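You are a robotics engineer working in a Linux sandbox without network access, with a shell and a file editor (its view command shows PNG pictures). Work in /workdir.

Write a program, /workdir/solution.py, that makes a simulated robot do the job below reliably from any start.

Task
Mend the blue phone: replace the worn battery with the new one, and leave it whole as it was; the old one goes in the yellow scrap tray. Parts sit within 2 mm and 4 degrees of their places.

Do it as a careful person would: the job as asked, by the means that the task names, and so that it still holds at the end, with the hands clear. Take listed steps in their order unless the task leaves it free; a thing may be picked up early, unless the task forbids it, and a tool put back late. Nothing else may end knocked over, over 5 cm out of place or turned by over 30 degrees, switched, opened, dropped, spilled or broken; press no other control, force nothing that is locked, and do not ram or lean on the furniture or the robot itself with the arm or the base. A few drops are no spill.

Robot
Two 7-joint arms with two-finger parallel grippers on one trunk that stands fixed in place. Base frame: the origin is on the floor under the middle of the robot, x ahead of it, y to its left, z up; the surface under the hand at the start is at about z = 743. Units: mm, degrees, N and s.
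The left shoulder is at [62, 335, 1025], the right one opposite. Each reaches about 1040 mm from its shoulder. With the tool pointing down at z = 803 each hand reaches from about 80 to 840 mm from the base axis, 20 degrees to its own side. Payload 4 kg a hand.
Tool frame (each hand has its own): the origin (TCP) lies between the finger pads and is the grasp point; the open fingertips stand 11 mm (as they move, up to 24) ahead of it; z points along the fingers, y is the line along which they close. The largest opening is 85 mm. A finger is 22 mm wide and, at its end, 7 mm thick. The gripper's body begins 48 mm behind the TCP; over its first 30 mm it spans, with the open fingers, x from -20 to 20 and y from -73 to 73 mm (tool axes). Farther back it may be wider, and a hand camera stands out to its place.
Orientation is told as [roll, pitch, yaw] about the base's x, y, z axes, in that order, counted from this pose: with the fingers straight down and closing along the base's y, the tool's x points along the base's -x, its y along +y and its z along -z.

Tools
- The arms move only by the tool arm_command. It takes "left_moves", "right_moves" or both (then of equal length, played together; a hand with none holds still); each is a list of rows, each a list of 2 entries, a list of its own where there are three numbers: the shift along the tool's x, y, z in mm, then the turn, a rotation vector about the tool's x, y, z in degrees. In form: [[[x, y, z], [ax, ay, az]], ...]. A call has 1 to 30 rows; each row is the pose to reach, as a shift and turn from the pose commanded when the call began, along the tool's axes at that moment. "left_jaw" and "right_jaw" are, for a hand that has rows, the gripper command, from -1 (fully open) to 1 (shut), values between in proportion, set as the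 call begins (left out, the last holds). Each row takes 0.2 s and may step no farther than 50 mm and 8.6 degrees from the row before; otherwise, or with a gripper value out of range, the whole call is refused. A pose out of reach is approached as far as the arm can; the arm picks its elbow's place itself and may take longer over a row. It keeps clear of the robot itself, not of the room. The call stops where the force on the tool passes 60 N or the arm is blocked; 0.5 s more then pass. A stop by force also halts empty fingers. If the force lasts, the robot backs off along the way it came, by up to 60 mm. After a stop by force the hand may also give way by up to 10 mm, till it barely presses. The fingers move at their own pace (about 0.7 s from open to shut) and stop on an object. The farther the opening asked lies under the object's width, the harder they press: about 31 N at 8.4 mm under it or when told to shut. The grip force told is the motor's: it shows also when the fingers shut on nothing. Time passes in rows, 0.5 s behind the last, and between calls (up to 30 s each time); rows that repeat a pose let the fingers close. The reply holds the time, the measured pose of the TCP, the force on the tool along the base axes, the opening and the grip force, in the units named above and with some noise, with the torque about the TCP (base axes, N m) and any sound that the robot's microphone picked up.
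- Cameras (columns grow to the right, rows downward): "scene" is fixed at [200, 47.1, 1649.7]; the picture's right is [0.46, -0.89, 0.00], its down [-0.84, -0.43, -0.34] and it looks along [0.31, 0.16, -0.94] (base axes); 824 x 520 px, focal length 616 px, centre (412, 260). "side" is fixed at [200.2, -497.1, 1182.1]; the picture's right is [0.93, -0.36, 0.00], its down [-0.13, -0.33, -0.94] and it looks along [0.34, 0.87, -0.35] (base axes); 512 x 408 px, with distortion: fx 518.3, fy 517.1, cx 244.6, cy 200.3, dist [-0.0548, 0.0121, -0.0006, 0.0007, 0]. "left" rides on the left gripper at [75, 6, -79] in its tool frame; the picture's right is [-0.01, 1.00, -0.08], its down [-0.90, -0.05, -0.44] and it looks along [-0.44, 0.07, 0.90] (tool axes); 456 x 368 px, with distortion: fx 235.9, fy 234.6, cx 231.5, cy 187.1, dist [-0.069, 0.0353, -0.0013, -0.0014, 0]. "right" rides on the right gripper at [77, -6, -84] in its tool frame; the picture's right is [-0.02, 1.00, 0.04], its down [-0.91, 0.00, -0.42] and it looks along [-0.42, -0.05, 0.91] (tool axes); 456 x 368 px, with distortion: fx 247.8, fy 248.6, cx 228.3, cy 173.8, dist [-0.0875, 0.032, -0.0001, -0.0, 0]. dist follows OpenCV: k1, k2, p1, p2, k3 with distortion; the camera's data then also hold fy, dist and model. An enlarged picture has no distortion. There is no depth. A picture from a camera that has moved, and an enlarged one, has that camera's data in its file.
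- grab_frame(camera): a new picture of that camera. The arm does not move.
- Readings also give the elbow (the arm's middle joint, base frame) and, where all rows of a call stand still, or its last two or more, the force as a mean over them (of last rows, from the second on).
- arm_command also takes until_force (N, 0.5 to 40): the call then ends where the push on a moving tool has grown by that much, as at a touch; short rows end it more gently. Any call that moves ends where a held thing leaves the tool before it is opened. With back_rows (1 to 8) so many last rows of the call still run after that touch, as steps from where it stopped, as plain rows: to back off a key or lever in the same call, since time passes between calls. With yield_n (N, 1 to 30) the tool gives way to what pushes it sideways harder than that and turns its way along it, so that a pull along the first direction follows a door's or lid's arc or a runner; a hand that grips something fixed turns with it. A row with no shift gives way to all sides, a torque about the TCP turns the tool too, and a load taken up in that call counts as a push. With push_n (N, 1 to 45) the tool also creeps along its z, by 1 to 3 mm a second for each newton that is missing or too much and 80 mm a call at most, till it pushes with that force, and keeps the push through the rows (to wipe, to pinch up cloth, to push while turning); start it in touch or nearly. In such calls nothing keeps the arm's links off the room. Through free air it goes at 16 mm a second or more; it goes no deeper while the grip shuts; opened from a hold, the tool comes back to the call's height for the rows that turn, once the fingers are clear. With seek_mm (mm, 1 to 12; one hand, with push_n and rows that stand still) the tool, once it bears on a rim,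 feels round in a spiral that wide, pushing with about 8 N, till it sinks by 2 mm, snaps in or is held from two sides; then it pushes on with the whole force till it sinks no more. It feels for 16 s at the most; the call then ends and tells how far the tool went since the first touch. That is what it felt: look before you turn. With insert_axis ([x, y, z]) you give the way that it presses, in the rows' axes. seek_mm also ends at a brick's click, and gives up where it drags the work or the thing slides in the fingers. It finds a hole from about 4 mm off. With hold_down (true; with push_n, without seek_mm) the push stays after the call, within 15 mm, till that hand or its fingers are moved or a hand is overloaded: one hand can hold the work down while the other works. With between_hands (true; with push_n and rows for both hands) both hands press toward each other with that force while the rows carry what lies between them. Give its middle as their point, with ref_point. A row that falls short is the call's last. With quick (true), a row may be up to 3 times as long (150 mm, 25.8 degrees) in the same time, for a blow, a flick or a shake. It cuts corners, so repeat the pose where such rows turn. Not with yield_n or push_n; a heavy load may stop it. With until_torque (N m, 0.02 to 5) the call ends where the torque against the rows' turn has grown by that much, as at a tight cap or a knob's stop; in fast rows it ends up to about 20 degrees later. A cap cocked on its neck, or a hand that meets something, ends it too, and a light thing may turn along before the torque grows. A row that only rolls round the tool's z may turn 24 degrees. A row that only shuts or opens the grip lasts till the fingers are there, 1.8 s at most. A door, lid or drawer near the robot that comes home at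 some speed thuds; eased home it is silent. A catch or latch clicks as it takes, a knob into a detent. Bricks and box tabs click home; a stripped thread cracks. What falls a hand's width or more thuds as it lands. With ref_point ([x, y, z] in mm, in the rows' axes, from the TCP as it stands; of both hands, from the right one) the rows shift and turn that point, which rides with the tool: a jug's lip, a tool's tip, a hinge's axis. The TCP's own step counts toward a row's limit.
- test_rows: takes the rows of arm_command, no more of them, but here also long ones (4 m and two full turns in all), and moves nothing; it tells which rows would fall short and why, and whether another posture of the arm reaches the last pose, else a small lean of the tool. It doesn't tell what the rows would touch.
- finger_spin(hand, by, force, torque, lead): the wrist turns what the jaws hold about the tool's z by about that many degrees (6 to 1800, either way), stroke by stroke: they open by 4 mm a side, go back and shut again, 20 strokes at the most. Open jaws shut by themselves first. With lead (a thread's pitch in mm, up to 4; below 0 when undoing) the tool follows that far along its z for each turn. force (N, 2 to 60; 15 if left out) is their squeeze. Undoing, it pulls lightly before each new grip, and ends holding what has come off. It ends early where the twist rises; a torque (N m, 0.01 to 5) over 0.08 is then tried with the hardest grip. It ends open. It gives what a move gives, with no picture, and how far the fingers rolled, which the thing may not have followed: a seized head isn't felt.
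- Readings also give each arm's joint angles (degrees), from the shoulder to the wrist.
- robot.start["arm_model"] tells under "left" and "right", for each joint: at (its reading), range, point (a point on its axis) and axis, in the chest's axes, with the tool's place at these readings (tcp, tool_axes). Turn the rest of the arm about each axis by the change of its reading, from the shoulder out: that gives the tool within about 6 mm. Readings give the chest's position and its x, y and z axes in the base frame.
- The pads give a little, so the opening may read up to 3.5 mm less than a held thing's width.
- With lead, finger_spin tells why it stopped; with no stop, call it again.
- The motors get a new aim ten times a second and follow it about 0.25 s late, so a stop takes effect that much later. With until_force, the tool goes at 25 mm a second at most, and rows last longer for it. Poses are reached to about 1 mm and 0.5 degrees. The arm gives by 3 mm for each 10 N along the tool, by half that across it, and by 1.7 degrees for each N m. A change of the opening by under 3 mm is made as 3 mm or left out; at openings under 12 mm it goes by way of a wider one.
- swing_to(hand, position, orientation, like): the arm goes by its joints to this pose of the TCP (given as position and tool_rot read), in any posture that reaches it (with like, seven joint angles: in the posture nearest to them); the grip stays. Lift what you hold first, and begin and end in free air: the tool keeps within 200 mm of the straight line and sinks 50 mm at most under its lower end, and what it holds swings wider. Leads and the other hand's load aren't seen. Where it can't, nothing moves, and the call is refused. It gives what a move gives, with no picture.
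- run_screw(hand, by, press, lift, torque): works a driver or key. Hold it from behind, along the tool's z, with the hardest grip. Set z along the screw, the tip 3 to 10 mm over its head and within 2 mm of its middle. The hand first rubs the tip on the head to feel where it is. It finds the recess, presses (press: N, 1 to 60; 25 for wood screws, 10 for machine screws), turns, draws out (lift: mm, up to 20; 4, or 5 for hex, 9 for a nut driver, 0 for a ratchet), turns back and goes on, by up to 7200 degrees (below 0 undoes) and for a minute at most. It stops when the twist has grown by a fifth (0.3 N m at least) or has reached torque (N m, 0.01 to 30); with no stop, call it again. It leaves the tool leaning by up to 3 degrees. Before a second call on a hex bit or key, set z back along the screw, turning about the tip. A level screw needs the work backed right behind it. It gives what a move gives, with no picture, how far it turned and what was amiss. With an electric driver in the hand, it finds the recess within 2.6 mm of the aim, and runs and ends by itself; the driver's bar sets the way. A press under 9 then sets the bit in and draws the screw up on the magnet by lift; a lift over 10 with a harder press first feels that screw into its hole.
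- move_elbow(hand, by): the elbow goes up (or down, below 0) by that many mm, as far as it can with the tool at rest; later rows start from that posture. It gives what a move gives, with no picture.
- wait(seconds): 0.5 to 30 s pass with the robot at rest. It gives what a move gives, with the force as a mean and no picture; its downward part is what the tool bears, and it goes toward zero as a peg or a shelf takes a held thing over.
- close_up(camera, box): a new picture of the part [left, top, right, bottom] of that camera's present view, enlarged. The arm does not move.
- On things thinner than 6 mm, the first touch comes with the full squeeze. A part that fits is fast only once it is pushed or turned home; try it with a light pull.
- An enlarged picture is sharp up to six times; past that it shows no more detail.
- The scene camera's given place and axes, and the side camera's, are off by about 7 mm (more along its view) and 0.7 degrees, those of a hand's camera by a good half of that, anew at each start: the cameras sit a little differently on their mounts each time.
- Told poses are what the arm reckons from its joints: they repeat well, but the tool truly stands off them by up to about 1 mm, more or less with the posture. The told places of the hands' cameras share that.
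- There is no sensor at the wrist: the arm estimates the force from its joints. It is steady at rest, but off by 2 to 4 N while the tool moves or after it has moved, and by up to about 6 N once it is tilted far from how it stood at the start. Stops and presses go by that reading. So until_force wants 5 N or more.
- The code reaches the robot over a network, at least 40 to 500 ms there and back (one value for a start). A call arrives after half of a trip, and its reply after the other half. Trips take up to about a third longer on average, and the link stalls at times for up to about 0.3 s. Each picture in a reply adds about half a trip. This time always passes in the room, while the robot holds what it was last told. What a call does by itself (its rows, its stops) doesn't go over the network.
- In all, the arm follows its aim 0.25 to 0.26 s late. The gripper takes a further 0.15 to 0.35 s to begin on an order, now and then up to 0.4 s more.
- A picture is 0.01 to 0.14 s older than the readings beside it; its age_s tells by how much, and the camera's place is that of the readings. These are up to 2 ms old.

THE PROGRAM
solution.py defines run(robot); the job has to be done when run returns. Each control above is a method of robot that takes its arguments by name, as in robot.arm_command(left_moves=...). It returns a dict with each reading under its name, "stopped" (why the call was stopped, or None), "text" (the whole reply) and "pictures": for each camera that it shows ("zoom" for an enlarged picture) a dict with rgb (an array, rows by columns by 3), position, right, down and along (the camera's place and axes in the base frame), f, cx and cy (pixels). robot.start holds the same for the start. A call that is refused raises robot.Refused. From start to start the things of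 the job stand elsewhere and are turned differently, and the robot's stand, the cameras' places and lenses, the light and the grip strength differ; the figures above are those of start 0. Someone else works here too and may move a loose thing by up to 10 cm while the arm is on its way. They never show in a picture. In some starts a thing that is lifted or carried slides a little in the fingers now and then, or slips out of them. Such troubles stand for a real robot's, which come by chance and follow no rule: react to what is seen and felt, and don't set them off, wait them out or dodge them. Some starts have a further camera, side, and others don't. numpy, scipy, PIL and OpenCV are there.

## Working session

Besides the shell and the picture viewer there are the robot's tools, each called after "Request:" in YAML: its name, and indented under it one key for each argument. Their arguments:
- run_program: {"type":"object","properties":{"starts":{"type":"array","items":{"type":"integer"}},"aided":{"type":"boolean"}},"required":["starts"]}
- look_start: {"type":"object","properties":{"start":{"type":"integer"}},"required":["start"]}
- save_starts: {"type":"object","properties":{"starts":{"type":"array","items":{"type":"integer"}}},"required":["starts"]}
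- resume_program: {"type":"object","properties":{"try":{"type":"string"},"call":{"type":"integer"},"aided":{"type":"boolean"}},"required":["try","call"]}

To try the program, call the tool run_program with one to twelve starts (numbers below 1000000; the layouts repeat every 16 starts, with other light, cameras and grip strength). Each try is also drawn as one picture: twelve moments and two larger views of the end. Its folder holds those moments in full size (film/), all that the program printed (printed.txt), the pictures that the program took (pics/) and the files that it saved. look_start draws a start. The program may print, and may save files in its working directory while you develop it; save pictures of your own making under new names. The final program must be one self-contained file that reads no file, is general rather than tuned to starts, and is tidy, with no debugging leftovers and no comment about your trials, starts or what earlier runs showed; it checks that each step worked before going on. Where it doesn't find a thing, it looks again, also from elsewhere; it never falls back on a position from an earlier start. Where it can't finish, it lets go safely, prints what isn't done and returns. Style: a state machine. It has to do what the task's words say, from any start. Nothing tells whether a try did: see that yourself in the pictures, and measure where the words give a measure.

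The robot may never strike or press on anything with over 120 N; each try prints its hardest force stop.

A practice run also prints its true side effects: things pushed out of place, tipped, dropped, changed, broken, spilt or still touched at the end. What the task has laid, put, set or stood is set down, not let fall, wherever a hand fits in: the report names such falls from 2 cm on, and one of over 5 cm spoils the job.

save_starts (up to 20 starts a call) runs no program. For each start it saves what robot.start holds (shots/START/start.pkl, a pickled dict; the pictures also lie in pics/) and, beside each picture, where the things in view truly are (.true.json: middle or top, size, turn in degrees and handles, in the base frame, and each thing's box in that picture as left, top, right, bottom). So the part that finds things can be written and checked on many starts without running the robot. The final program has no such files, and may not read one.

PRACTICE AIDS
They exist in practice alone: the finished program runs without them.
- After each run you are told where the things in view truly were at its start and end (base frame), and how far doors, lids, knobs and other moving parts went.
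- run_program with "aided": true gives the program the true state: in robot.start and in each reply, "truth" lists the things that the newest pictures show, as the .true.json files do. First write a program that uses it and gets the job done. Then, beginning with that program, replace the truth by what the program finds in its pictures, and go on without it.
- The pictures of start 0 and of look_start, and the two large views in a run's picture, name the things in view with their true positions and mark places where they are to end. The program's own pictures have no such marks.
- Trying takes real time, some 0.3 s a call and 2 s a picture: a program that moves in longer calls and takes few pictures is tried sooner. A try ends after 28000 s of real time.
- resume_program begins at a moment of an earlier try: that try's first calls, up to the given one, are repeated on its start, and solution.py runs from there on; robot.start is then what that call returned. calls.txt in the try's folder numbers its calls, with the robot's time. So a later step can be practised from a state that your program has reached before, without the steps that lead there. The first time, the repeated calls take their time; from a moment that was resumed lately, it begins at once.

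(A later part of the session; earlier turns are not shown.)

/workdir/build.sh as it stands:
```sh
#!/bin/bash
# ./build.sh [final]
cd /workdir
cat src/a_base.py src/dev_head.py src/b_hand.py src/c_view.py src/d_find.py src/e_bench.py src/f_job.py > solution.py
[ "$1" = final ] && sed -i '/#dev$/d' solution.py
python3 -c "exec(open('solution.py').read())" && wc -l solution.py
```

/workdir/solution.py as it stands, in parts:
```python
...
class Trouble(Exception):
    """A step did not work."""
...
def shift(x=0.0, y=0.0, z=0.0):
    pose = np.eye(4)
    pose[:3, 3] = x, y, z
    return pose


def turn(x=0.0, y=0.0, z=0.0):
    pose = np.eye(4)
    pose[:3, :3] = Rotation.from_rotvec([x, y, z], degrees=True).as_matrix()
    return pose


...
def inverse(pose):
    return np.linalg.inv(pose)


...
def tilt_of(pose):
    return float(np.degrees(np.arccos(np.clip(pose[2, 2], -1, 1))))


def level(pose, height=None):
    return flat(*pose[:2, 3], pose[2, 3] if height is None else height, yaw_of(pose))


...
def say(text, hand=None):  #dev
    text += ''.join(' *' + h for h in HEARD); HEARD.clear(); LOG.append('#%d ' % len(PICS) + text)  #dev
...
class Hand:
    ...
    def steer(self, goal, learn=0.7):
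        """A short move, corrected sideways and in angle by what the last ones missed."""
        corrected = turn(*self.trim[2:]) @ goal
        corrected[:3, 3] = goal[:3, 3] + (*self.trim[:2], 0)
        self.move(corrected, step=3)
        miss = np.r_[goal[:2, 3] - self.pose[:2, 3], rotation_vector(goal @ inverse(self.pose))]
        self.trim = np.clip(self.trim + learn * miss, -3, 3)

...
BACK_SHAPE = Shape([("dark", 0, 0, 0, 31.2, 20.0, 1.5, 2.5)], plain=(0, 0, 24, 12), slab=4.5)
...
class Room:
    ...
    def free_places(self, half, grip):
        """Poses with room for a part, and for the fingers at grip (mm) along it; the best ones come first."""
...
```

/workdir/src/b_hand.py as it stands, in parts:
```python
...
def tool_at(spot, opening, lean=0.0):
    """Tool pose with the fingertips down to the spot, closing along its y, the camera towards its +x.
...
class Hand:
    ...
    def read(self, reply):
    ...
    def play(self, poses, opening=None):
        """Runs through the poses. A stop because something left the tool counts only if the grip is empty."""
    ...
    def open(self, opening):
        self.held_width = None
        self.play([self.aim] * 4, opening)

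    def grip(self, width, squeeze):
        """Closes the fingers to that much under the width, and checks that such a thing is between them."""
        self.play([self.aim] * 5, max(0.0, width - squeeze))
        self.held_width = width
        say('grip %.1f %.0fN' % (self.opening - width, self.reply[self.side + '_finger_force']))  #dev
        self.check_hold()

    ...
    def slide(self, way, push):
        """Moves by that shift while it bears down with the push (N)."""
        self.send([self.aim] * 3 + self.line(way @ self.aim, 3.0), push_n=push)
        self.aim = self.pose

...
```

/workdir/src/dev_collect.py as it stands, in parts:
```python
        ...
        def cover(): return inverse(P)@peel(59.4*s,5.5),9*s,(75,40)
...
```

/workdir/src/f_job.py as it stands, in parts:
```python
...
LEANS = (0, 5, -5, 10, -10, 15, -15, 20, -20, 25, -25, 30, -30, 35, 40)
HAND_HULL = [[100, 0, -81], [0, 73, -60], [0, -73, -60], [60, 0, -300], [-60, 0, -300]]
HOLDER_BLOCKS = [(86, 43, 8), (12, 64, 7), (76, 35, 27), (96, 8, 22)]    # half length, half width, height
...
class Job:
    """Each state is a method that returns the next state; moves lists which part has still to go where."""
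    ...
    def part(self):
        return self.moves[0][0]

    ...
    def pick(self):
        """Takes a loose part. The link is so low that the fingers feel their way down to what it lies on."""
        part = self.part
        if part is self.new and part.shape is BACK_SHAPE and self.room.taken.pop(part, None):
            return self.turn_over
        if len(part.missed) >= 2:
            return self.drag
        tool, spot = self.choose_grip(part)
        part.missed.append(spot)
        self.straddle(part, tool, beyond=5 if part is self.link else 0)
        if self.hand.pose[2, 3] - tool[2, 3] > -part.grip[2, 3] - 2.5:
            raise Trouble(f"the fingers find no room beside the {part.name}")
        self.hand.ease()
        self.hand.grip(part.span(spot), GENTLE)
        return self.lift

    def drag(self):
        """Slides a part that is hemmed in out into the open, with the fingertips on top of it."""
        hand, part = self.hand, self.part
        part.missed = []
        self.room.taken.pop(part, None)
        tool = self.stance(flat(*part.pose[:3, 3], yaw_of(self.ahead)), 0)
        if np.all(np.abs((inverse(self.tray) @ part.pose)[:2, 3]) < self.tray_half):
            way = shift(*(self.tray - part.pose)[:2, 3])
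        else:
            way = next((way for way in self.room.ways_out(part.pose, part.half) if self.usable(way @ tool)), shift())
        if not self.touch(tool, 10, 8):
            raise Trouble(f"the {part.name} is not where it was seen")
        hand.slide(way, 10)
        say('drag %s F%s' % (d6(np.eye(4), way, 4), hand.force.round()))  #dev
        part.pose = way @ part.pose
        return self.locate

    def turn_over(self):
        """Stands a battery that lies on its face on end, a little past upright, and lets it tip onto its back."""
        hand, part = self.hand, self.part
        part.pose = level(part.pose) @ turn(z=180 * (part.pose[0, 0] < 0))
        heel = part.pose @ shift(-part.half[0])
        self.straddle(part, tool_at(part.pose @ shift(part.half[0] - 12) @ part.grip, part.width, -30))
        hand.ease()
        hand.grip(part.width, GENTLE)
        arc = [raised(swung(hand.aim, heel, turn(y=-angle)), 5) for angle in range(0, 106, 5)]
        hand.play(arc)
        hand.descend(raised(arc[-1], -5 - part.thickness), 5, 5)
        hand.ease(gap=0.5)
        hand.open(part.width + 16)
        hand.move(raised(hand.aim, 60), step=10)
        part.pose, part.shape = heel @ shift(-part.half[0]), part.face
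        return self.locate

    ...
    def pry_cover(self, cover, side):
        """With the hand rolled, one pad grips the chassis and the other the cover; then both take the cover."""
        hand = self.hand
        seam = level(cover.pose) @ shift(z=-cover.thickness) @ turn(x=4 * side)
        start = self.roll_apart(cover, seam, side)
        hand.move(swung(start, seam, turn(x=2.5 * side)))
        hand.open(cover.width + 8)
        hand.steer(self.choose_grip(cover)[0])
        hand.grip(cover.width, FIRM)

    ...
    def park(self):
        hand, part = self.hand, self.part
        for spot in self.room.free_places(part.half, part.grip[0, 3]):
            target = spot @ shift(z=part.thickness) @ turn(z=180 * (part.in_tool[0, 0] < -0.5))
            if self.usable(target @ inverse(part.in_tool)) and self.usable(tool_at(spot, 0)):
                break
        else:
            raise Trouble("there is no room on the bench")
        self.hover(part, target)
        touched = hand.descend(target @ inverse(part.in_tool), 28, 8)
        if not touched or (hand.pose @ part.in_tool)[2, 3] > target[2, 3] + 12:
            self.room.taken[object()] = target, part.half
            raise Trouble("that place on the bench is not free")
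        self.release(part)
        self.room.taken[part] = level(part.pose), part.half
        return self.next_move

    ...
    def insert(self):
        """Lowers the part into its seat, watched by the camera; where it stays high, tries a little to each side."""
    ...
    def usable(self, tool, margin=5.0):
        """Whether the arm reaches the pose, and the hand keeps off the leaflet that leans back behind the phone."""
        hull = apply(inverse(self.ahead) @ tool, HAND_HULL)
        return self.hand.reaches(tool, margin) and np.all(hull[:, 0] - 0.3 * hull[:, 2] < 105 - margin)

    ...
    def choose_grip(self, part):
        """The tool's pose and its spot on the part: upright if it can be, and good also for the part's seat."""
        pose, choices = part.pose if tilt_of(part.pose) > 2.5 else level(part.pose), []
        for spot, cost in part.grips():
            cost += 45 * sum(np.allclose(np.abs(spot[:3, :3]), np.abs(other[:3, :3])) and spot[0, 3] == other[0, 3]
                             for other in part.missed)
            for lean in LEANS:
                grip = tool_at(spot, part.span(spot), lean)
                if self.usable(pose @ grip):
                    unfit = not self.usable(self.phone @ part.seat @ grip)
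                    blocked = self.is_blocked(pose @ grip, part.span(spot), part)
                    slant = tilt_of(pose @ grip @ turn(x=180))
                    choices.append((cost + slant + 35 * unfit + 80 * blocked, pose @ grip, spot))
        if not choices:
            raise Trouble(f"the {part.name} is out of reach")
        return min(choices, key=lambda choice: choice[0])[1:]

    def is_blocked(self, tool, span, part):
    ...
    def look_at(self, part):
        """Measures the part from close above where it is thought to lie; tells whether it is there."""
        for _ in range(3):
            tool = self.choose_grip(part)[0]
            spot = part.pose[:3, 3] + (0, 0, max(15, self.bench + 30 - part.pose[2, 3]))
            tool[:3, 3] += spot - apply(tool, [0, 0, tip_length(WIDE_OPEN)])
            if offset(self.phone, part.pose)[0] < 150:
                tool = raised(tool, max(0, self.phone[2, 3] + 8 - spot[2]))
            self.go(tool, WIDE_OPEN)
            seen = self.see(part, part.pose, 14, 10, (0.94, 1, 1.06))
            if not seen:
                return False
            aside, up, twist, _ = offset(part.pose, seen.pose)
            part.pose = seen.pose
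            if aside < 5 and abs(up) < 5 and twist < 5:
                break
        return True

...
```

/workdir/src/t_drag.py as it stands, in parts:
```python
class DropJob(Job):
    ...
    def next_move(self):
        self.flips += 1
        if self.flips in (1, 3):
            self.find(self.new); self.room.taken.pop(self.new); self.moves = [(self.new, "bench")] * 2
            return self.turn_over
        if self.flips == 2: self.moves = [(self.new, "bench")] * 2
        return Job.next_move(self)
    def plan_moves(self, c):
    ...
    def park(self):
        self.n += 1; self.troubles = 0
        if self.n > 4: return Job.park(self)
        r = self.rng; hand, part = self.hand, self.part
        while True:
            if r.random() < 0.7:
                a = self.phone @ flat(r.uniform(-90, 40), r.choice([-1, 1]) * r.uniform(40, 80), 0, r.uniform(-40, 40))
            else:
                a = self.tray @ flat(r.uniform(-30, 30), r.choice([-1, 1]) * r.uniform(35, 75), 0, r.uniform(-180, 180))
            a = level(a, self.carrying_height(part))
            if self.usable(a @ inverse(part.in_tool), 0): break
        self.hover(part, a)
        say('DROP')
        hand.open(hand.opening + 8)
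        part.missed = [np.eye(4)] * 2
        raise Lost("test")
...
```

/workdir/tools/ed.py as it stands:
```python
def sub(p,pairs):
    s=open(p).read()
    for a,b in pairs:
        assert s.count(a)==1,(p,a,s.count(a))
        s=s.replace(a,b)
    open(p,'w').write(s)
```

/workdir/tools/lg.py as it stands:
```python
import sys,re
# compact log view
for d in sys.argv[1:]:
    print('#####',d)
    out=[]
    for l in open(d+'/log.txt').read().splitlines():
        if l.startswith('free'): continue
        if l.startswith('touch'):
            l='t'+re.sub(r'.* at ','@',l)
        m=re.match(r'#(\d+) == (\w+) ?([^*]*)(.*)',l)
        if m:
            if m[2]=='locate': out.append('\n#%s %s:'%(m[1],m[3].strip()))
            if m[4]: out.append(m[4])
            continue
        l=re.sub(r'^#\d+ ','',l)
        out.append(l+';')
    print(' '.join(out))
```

```bash
cd /workdir && python3 tools/lg.py runs/043_start12 runs/043_start9 runs/043_start11 | sed 's/new battery>bench: //; s/TROUBLE test;//; s/search [01]\.[0-9]* ([^)]*)/S/g; s/search None;/-/g; s/held ([^)]*)/held/; s/released ([^)]*)/rel/' | cut -c1-260 | awk '!/not to be found|out of reach/ || n++%12==0'; grep -n "swing_to" runs/043_start11/calls.txt | head -5 | cut -c1-250;  grep -n "swing_to\|stop" runs/043_start12/calls.txt | cut -c1-200; echo; grep -c swing_to runs/03[6-9]*/calls.txt | tr '\n' ' ' | sed 's/runs.0.._start//g; s/.calls.txt//g'
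```

```text
##### runs/043_start12
t@-1.5 F9; cal s1.038 left (578.1 -64.8 782.4 -4.7) mount (-.7 1.3 -3.5 -.1 .3 -.3) res [0.14 0.12 0.11 0.12] grip 64; 
#6 AT (-118.8 -93.1 -20.2 0 0 33.4); grip 0.5 21N; held; TROUBLE the part is not between the fingers; 
#8 S; AT (-51.6 63.4 -26.8 -13.6 -1.9 -16.5); grip 0.5 21N; held; DROP;  
#13 AT (-32.2 75.1 -24.9 -4.5 1.1 40.5); t@0.4 F6; drag (-41.5 6.8 0 0) F[ 1. -2.  4.]; 
#15 AT (-59.5 78.3 -29.8 2.4 -4.8 22.2); grip 0.5 20N; held; DROP;  
#19 S; AT (46.1 75.6 -32.9 0 0 6.8); t@-0.1 F7; drag (-.9 25.0 0 0) F[ 2. -6. 10.]; 
#22 AT (46.9 98.0 -33.1 0 0 13.7); grip 0.9 21N; held; DROP;  
#26 AT (1.4 83.2 -28.0 1.0 1.7 -14.0); t@0.6 F5; drag (24.9 -1.6 0 0) F[-3.  0. 10.]; 
#28 AT (22.1 84.3 -29.3 .5 6.3 -11.0); grip 0.5 21N; held; t@5.8 F9; rel; TROUBLE it found no way there; nothing moved; 
#33 S; AT (-4.3 133.2 -26.9 0 0 -160.0); grip 0.5 21N; held; TROUBLE the part is not between the fingers; 
#37 S; AT (-3.1 131.8 -27.3 0 0 -15.3); grip 0.5 20N; held; t@6.1 F8; rel; 
#43 AT (-3.7 132.7 -27.3 0 0 20.0); grip 0.5 21N; held; t@5.8 F7; rel; t@27.7 F2; grip -2.3 0N; TROUBLE the part is not between the fingers; 
#48 AT (-3.8 132.5 -27.2 0 0 20.1); grip -3.1 4N; TROUBLE the part is not between the fingers; 
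#49 AT (-1.5 130.3 -27.2 0 0 20.1); grip 0.5 21N; held; t@6.2 F6; rel; 
#53 AT (-2.9 132.9 -27.2 0 0 19.9); grip 0.5 20N; held; t@5.8 F10; rel; end;
##### runs/043_start9
t@-0.4 F6; cal s0.978 left (693.8 197.7 768.4 10.0) mount (-2.5 -1.0 -5.6 .3 .1 .3) res [0.17 0.11 0.09 0.14] grip 84; 
#6 AT (-120.2 -174.5 -18.6 0 0 -151.3); grip 0.7 25N; held; DROP;  
#9 S; AT (37.3 69.5 -29.3 -.6 3.9 5.3); t@0.6 F6; drag (-11.0 40.5 0 0) F[-0. -2. 10.]; 
#13 AT (34.5 107.9 -31.4 0 0 4.1); grip 0.7 23N; held; DROP;  
#16 AT (29.0 67.0 -27.9 -.8 7.0 5.5); t@1.5 F6; drag (-.2 25.0 0 0) F[ 0. -3.  9.]; 
#18 AT (35.3 88.5 -31.7 0 0 6.9); grip 0.7 25N; held; DROP;  
#21 AT (35.7 80.9 -31.5 0 0 -18.2); t@0.2 F6; drag (-9.3 23.2 0 0) F[ 1. -2. 10.]; 
#23 AT (29.9 104.3 -31.2 0 0 -17.7); grip 0.7 25N; held; DROP;  
#26 AT (-64.7 76.4 -26.4 11.2 -5.4 -28.2); t@1.0 F4; drag (-37.6 -18.7 0 0) F[ 0.  2. 11.]; 
#28 AT (-92.7 70.3 -28.4 5.4 -3.0 -19.2); grip 0.7 24N; held; t@5.3 F6; rel; grip 0.7 23N; t@0.7 F13; 
#34 - S; AT (-105.6 166.8 -25.1 0 0 -39.7); grip 0.7 24N; held; NOT SEEN HELD; t@6.3 F10; rel; 
#40 AT (-53.4 122.6 -25.0 0 0 -39.7); grip 0.7 27N; t@0.9 F10; 
#41 AT (-105.1 166.5 -25.7 0 0 -39.6); grip 0.7 23N; held; t@5.4 F6; rel; grip 0.7 23N; t@1.1 F13; 
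#47 - S; AT (-104.6 167.0 -25.1 0 0 -39.5); grip 0.7 23N; NOT SEEN HELD; held; NOT SEEN HELD; t@6.0 F7; rel; 
#53 AT (-52.2 123.2 -25.0 0 0 -40.7); grip 0.7 27N; t@1.2 F11; 
#54 AT (-102.8 167.1 -25.6 0 0 -40.8); grip 0.7 24N; held; t@5.6 F7; rel; end;
##### runs/043_start11
t@0.1 F4; cal s1.025 right (713.5 -130.1 774.4 -7.8) mount (1.6 -1.6 2.3 .3 -.1 -.3) res [0.17 0.17 0.16 0.15] grip 87; 
#6 AT (35.3 -189.2 -19.8 0 0 179.4); grip 0.6 28N; held; DROP;  
#9 S; AT (-106.8 -128.9 -18.4 13.1 -17.5 82.4); t@2.7 F6; drag (-1.8 -26.9 0 0) F[-0.  2.  6.]; 
#13 AT (-106.7 -129.9 -18.6 13.1 -17.2 81.5); grip -2.8 1N; TROUBLE the part is not between the fingers; 
#15 AT (-109.0 -124.3 -29.1 0 0 79.4); t@12.9 F7; TROUBLE the fingers find no room beside the new battery; 
#17 AT (-109.1 -124.5 -29.2 0 0 79.5); t@0.6 F4; drag (-.1 -31.6 0 0) F[ 0.  5. 11.]; 
#18 AT (-104.8 -153.9 -29.0 0 0 79.1); grip 0.6 28N; held; DROP;  
#21 S; AT (-19.5 -43.5 -14.4 60.8 -4.5 7.7); t@4.1 F10; drag (-23.2 -35.0 0 0) F[ 3.  6. 10.]; 
#24 S; AT (-19.6 -43.7 -14.6 61.5 -4.8 6.9); t@33.8 F51; TROUBLE the fingers find no room beside the new battery; 
#27 AT (-20.2 -43.1 -14.7 61.6 -4.2 7.1); grip 0.4 28N; held; DROP;  
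#30 AT (-101.4 -218.2 -8.3 0 0 -10.9); t@0.3 F5; drag (-13.4 -39.8 0 0) F[ 2.  0. 10.]; 
#32 AT (-111.3 -268.1 -33.0 0 0 -3.4); t@22.3 F4; TROUBLE the fingers find no room beside the new battery; 
#34 AT (-111.5 -268.2 -33.4 0 0 -3.4); grip 0.4 27N; held; DROP;  
#37 AT (-87.0 -188.0 -29.4 0 0 -90.9); t@0.3 F6; drag (-13.4 34.2 0 0) F[ 2. -7. 11.]; 
#39 AT (-96.3 -165.5 -29.1 0 0 -90.7); grip 3.4 48N; held; t@27.5 F13; TROUBLE that place on the bench is not free; held (.2 -1.7 -.1 -.3 .1 -.3); t@14.4 F3; TROUBLE that place on the bench is not free; held (.2 -1.5 0 -.5 .1 -.2); t@4.5 F4; rel; grip 3.4 57N;
#49 *thud *thud S; - - - - - - - - - TROUBLE the new battery is not to be found; 
1:1 6.4 s swing_to
2:2 15.9 s swing_to
563:563 811.0 s swing_to
591:591 870.0 s swing_to
619:619 928.4 s swing_to
1:1 6.5 s swing_to
2:2 15.7 s swing_to
355:355 412.6 s swing_to

100:2 101:2 102:2 103:2 12:2 13:2 15:2 8:2 0:14 12:2 15:12 9:3 104:2 105:2 106:2 107:2 108:2 109:2 110:2 111:2 112:2 113:2 114:2 115:2 116:2 117:3 118:2 119:2 120:2 121:2 122:2 123:2 
```

View /workdir/runs/043_start11/film.png

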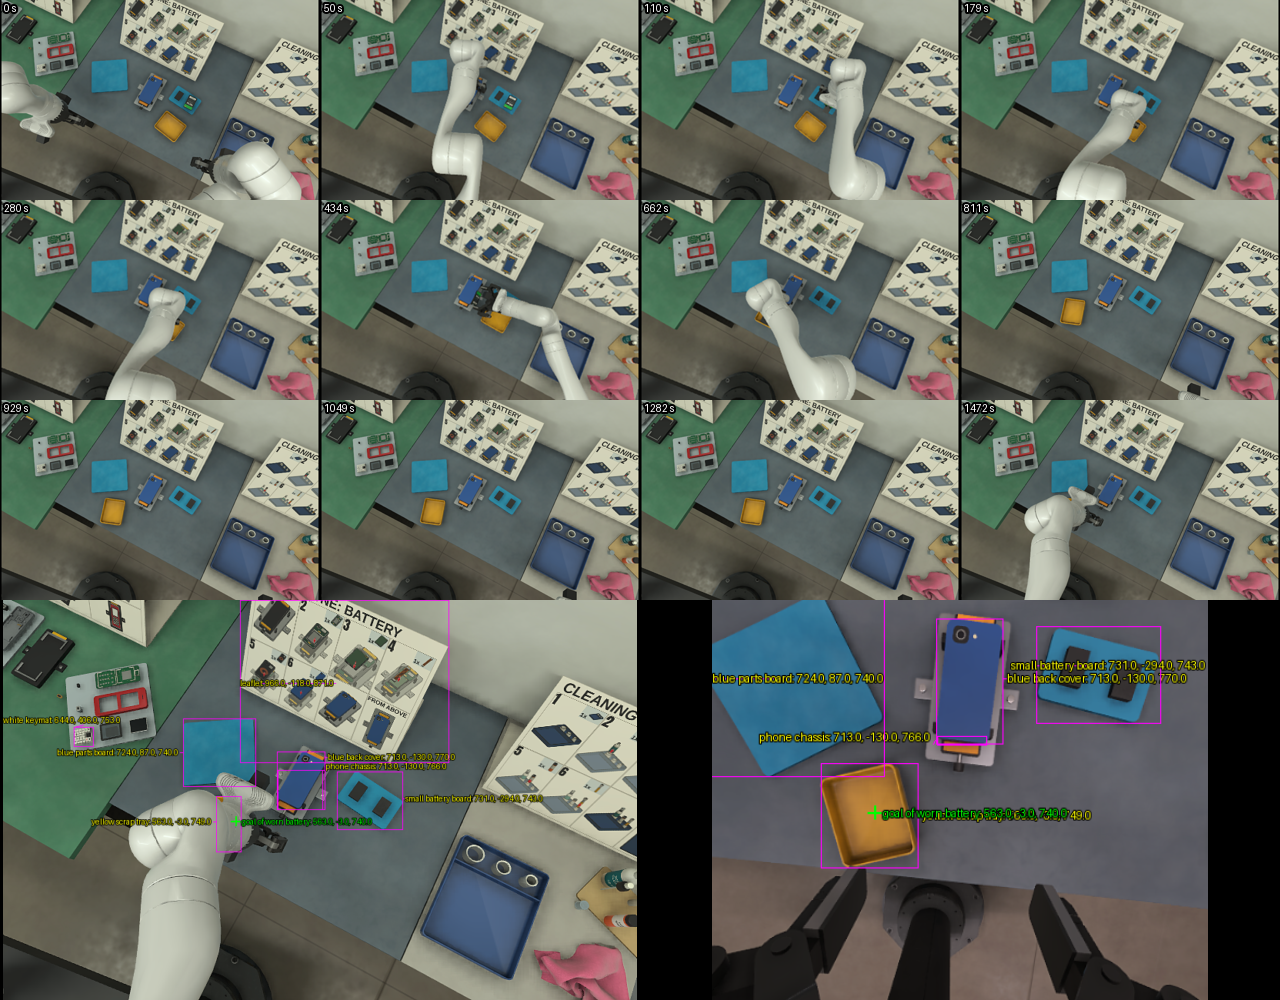

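```bash
cd /workdir && python3 - <<'EOF'
import sys; sys.path.insert(0,'tools')
from ed import sub
sub('src/b_hand.py',[
('''        """Closes the fingers to that much under the width, and checks that such a thing is between them."""
        self.play([self.aim] * 5, max(0.0, width - squeeze))
        self.held_width = width
        say('grip %.1f %.0fN' % (self.opening - width, self.reply[self.side + '_finger_force']))  #dev
''','''        """Closes the fingers to that much under the width, and checks that just such a thing is between them."""
        self.play([self.aim] * 5, max(0.0, width - squeeze))
        say('grip %.1f %.0fN' % (self.opening - width, self.reply[self.side + '_finger_force']))  #dev
        if self.opening > width + 2.0:
            self.open(width + 10)
            raise Trouble("something else is between the fingers")
        self.held_width = width
'''),
('''        """Moves by that shift while it bears down with the push (N)."""''','''        """Moves by that shift while it bears down with the push (N), and gives way to what it meets."""'''),
("push_n=push)","push_n=push, yield_n=1.5 * push)")])
sub('src/f_job.py',[
("HAND_HULL =","UPENDING_LEAN = -22.0       # of the hand that takes a battery to stand it on end\nHAND_HULL ="),
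("part.width, -30))","part.width, UPENDING_LEAN))"),
("range(0, 106, 5)","range(0, 103, 6)"),
('''        for spot in self.room.free_places(part.half, part.grip[0, 3]):
''','''        next_grip = tool_at(shift(25), 0, UPENDING_LEAN) if part.shape is BACK_SHAPE else tool_at(shift(), 0)
        for spot in self.room.free_places(part.half, part.grip[0, 3]):
'''),
("self.usable(tool_at(spot, 0)):","self.usable(spot @ next_grip):"),
])
t=open('src/t_drag.py').read()
t=t.replace('''        if self.n > 4: return Job.park(self)
''','''        if self.n > 3:
            u = self.usable; self.usable = lambda tool, m=5: u(tool, m) and u(tool @ inverse(tool_at(shift(), 0)) @ tool_at(shift(25), 0, -22) if tilt_of(tool @ turn(x=180)) < 0.01 else tool, m)
            try: return Job.park(self)
            finally: del self.usable
''').replace("in (1, 3)","== 1").replace("        if self.flips == 2: self.moves = [(self.new, \"bench\")] * 2\n","")
open('src/t_drag.py','w').write(t)
EOF
./build.sh && cat src/t_drag.py >> solution.py
```

```text
1370 solution.py
```

Request:
run_program:
  starts: [12,11,3]
  aided: true

```text
start 12: the program ran to its end; ended at 669 s after 583 calls; force stops 1, the hardest at 60 N; side effects: none; picture: runs/044_start12/film.png
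truly, at the start (base frame, mm): new battery middle [451.0, -148.0, 760.0], turned -62.0 degrees; phone chassis middle [578.0, -65.0, 774.0], turned -95.0 degrees; blue back cover middle [578.0, -65.0, 778.0], turned -95.0 degrees; scrap top [604.0, -232.0, 748.0], turned -87.0 degrees; blue parts board middle [589.0, 132.0, 747.0], turned -140.0 degrees; blue cleaning caddy middle [476.0, -543.0, 764.0], turned -95.0 degrees; yellow scrap tray middle [604.0, -232.0, 756.0], turned -87.0 degrees; small battery board middle [465.0, -177.0, 751.0], turned -59.0 degrees; white spray bottle middle [615.0, -711.0, 797.0], turned -95.0 degrees; clear screen lens middle [607.0, 378.0, 758.0], turned -99.0 degrees; white keymat middle [541.0, 388.0, 760.0], turned -99.0 degrees; leaflet middle [841.0, -95.0, 867.0], turned -92.0 degrees; small display middle [672.0, 367.0, 758.0], turned -99.0 degrees; leaflet middle [794.0, -679.0, 867.0], turned -92.0 degrees; small wooden rack middle [581.0, -773.0, 781.0], turned -95.0 degrees
truly, at the end (base frame, mm): new battery middle [566.0, 67.0, 753.0], turned -55.0 degrees; phone chassis middle [578.0, -65.0, 774.0], turned -95.0 degrees; blue back cover middle [578.0, -65.0, 778.0], turned -95.0 degrees; scrap top [613.0, -241.0, 748.0], turned -88.0 degrees; small battery board middle [464.0, -178.0, 751.0], turned -61.0 degrees; blue parts board middle [589.0, 133.0, 747.0], turned -140.0 degrees; blue cleaning caddy middle [476.0, -543.0, 764.0], turned -95.0 degrees; yellow scrap tray middle [613.0, -241.0, 756.0], turned -88.0 degrees; leaflet middle [841.0, -95.0, 867.0], turned -92.0 degrees; white spray bottle middle [615.0, -711.0, 797.0], turned -95.0 degrees
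park: test
pick: the fingers find no room beside the new battery
pick: the fingers find no room beside the new battery
park: test
park: test
looking for the new battery
lift: the part is not between the fingers

start 11: the program ran to its end; ended at 847 s after 605 calls; force stops 0; side effects: none; picture: runs/044_start11/film.png
truly, at the start (base frame, mm): new battery middle [723.0, -322.0, 753.0], turned 81.0 degrees; phone chassis middle [713.0, -130.0, 766.0], turned -98.0 degrees; blue back cover middle [713.0, -130.0, 770.0], turned -98.0 degrees; scrap top [587.0, -270.0, 740.0], turned 71.0 degrees; blue parts board middle [724.0, 87.0, 740.0], turned -66.0 degrees; yellow scrap tray middle [587.0, -270.0, 749.0], turned 71.0 degrees; blue cleaning caddy middle [586.0, -602.0, 756.0], turned -98.0 degrees; small display middle [716.0, 294.0, 751.0], turned -147.0 degrees; clear screen lens middle [680.0, 350.0, 751.0], turned -147.0 degrees; small battery board middle [730.0, -295.0, 743.0], turned 75.0 degrees
truly, at the end (base frame, mm): new battery middle [564.0, -109.0, 739.0], turned -98.0 degrees; phone chassis middle [713.0, -130.0, 766.0], turned -98.0 degrees; blue back cover middle [713.0, -130.0, 770.0], turned -98.0 degrees; scrap top [586.0, -269.0, 740.0], turned 70.0 degrees; yellow scrap tray middle [586.0, -269.0, 749.0], turned 70.0 degrees; blue parts board middle [724.0, 87.0, 740.0], turned -66.0 degrees; small battery board middle [730.0, -295.0, 743.0], turned 75.0 degrees; white keymat middle [644.0, 406.0, 753.0], turned -147.0 degrees; leaflet middle [966.0, -118.0, 871.0], turned -99.0 degrees
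park: test
looking for the new battery
park: test
drag: the new battery is not where it was seen
pick: something else is between the fingers
pick: the fingers find no room beside the new battery
park: test
looking for the new battery
locate: the new battery is not to be found

start 3: the program ran to its end; ended at 199 s after 139 calls; force stops 0; side effects: none; picture: runs/044_start3/film.png
truly, at the start (base frame, mm): new battery middle [540.0, -77.0, 751.0], turned 110.0 degrees; phone chassis middle [657.0, 61.0, 766.0], turned -82.0 degrees; blue back cover middle [657.0, 61.0, 769.0], turned -82.0 degrees; scrap top [730.0, -50.0, 738.0], turned -66.0 degrees; small battery board middle [543.0, -107.0, 742.0], turned -80.0 degrees; blue parts board middle [608.0, 288.0, 738.0], turned -70.0 degrees; yellow scrap tray middle [730.0, -50.0, 747.0], turned -66.0 degrees; white keymat middle [536.0, 502.0, 750.0], turned -86.0 degrees; blue cleaning caddy middle [641.0, -429.0, 754.0], turned -82.0 degrees; clear screen lens middle [603.0, 507.0, 749.0], turned -86.0 degrees; small display middle [669.0, 511.0, 749.0], turned -86.0 degrees; silver arrow pad middle [527.0, 578.0, 751.0], turned -86.0 degrees; leaflet middle [874.0, 146.0, 858.0], turned -78.0 degrees
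truly, at the end (base frame, mm): new battery middle [679.0, 21.0, 759.0], turned -98.0 degrees; phone chassis middle [657.0, 61.0, 766.0], turned -82.0 degrees; blue back cover middle [657.0, 61.0, 769.0], turned -82.0 degrees; scrap top [736.0, -49.0, 738.0], turned -66.0 degrees; small battery board middle [543.0, -107.0, 742.0], turned -80.0 degrees; yellow scrap tray middle [736.0, -49.0, 747.0], turned -66.0 degrees; blue parts board middle [608.0, 288.0, 738.0], turned -70.0 degrees; leaflet middle [874.0, 146.0, 858.0], turned -78.0 degrees; blue cleaning caddy middle [641.0, -429.0, 754.0], turned -82.0 degrees
park: test
looking for the new battery
locate: the new battery is out of reach
locate: the new battery is out of reach
locate: the new battery is out of reach
locate: the new battery is out of reach
locate: the new battery is out of reach
locate: the new battery is out of reach
locate: the new battery is out of reach
locate: the new battery is out of reach
locate: the new battery is out of reach
locate: the new battery is out of reach
locate: the new battery is out of reach
Not done: new battery to the bench
```

```bash
cd /workdir && python3 tools/lg.py runs/044_start12 runs/044_start11 runs/044_start3 | sed 's/new battery>bench: //; s/TROUBLE test;//; s/search None;/-/g; s/held ([^)]*)/held/; s/released ([^)]*)/rel/; s/TROUBLE the fingers find no room beside the new battery/NOROOM/' | grep -v "cal s" | cut -c1-260 | awk '!/out of reach/ || n++%12==0'; grep -v "s \(arm_command\|wait\|close_up\|test_rows\|grab_frame\)$" runs/044_start12/calls.txt | head
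```

```text
##### runs/044_start12
#6 AT (-118.4 -93.9 -20.3 0 0 33.4); grip 0.5 21N; held; DROP;  
#9 AT (-68.1 -58.6 -24.8 8.4 1.6 -21.0); t@0.7 F9; drag (23.6 -34.8 0 0) F[ 1. -1.  1.]; 
#11 AT (-45.9 -81.7 -33.0 0 0 -44.8); t@3.5 F4; NOROOM; 
#13 AT (-45.8 -81.7 -33.0 0 0 -44.8); t@3.2 F6; NOROOM; 
#14 AT (-45.7 -81.6 -33.0 0 0 -44.8); t@-0.2 F8; drag (20.5 -14.3 0 0) F[-4.  2. 10.]; 
#15 AT (-24.1 -94.8 -32.8 0 0 -44.8); grip 0.5 20N; held; DROP;  
#18 AT (10.3 -85.7 -30.8 6.4 1.0 22.5); t@0.9 F7; drag (-41.0 9.1 0 0) F[ 4. -3. 10.]; 
#20 AT (-28.3 -85.2 -30.8 5.5 -.4 3.9); grip 0.4 14N; held; DROP;  
#24 AT (-29.6 58.9 -24.7 -8.4 -.8 -10.7); t@0.5 F8; drag (-36.2 21.4 0 0) F[ 3. -1. 11.]; 
#26 AT (-60.7 72.8 -27.4 -9.6 -2.6 -30.0); grip 0.5 18N; held; t@6.1 F8; rel; grip 0.5 19N; t@-0.4 F7; 
#32 - search 0.95 (-78.1 83.8 -15.6 -24.2 -.4 40.1); AT (-79.2 81.8 -32.1 0 0 38.8); grip 0.5 21N; NOT SEEN HELD; held; NOT SEEN HELD; t@6.9 F10; released None; 
#39 AT (-22.8 128.8 -26.5 0 0 39.8); grip 0.5 20N; t@-0.8 F9; 
#40 AT (-82.0 76.9 -27.7 -11.4 -1.5 48.7); grip 0.5 20N; TROUBLE the part is not between the fingers; 
#42 AT (-83.6 76.9 -27.8 -14.8 -6.9 48.2); grip 0.4 17N; held; t@6.7 F6; rel; end;
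##### runs/044_start11
#6 AT (36.7 -189.0 -19.6 0 0 179.3); grip 0.5 28N; held; DROP;  
#9 search 1.00 (-18.4 -65.7 -24.4 -.6 -10.5 -.6); AT (-18.3 -66.8 -28.0 1.6 -7.9 -.7); t@1.5 F6; drag (-20.2 -14.7 0 0) F[2. 0. 9.]; 
#12 AT (-37.3 -82.3 -30.1 4.0 -1.9 -.6); grip 0.3 20N; held; DROP;  
#15 AT (-112.2 -192.0 -18.6 -31.6 2.7 -10.5); TROUBLE the new battery is not where it was seen; 
#17 AT (-112.0 -189.5 -28.9 0 0 -10.8); grip 2.9 48N; TROUBLE something else is between the fingers; 
#19 AT (-112.2 -188.0 -29.1 0 0 -11.0); t@12.0 F6; NOROOM; 
#20 AT (-114.7 -187.7 -28.7 0 0 -11.7); t@-0.5 F5; drag (14.4 30.1 0 0) F[-3. -4. 12.]; 
#21 AT (-103.3 -157.6 -28.5 0 0 -11.4); grip 0.5 27N; held; DROP;  
#24 AT (-110.8 -186.9 -15.8 -22.0 -6.2 -51.4); t@1.0 F6; drag (10.4 29.9 0 0) F[-4. -4. 19.]; 
#26 AT (-103.2 -171.5 -28.9 0 0 -49.6); grip 0.5 25N; held; t@0.3 F5; rel; grip 0.5 27N; t@-1.0 F6; 
#32 search 0.87 (-91.1 .5 77.8 -.6 -49.5 -.2); search 0.91 (-219.1 -.4 -28.7 0 0 .1); search 0.78 (-97.6 41.8 31.2 .4 2.2 -.3); search 0.99 (-219.8 .2 -33.0 -3.9 1.3 -.4); - search 1.00 (-219.0 -2.0 -31.9 5.7 3.3 1.2); - search 1.00 (-236.3 8.1 -21.2 4.9 8.9 1
#43 AT (-218.9 -.6 -31.8 0 0 -.1); grip 0.5 28N; NOT SEEN HELD; held; NOT SEEN HELD; t@1.4 F4; released None; 
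#47 AT (-149.7 .1 -31.0 -.1 -1.2 .1); grip 0.5 27N; t@-2.2 F7; 
#48 AT (-216.5 .3 -32.6 0 0 .3); grip 0.5 28N; held; t@1.0 F4; rel; end;
##### runs/044_start3
#6 AT (-134.7 -121.9 -20.2 0 0 -168.0); grip 0.4 27N; held; DROP;  
#10 search 0.96 (17.2 -46.0 -14.1 60.6 4.5 -7.9); - - - search 0.91 (16.9 -46.5 -14.5 60.8 4.6 -8.0); AT (17.2 -45.9 -13.9 61.1 4.9 -8.0); t@9.1 F14; drag (-27.9 -31.4 0 0) F[-1.  1.  4.]; 
#16 TROUBLE the new battery is out of reach; 
1 6.5 s swing_to
2 15.7 s swing_to
234 276.7 s swing_to
```

```bash
cd /workdir && python3 - <<'EOF'
import sys; sys.path.insert(0,'tools')
from ed import sub
sub('src/f_job.py',[
('''        if len(part.missed) >= 2:
            return self.drag
        tool, spot = self.choose_grip(part)
''','''        grip = self.choose_grip(part)
        if not grip or len(part.missed) >= 2:
            return self.drag
        tool, spot = grip
'''),
("        part.pose = way @ part.pose\n","        part.pose = level(way @ part.pose)\n"),
("hand.steer(self.choose_grip(cover)[0])","hand.steer(tool_at(level(cover.pose) @ cover.grip, cover.width))"),
('''        """The tool's pose and its spot on the part: upright if it can be, and good also for the part's seat."""''',
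'''        """The tool's pose and its spot on the part, best upright and good also for the seat; None if out of reach."""'''),
('''        if not choices:
            raise Trouble(f"the {part.name} is out of reach")
        return min(choices, key=lambda choice: choice[0])[1:]
''','''        return min(choices, key=lambda choice: choice[0])[1:] if choices else None
'''),
('''            tool = self.choose_grip(part)[0]
''','''            grip = self.choose_grip(part)
            if not grip:
                return False
            tool = grip[0]
'''),
])
EOF
./build.sh final && awk 'length>120{print FILENAME": "FNR": "length}' solution.py; ./build.sh
```

```text
1331 solution.py
solution.py: 759: 121
solution.py: 972: 121
solution.py: 1118: 124
solution.py: 1156: 126
1372 solution.py
```

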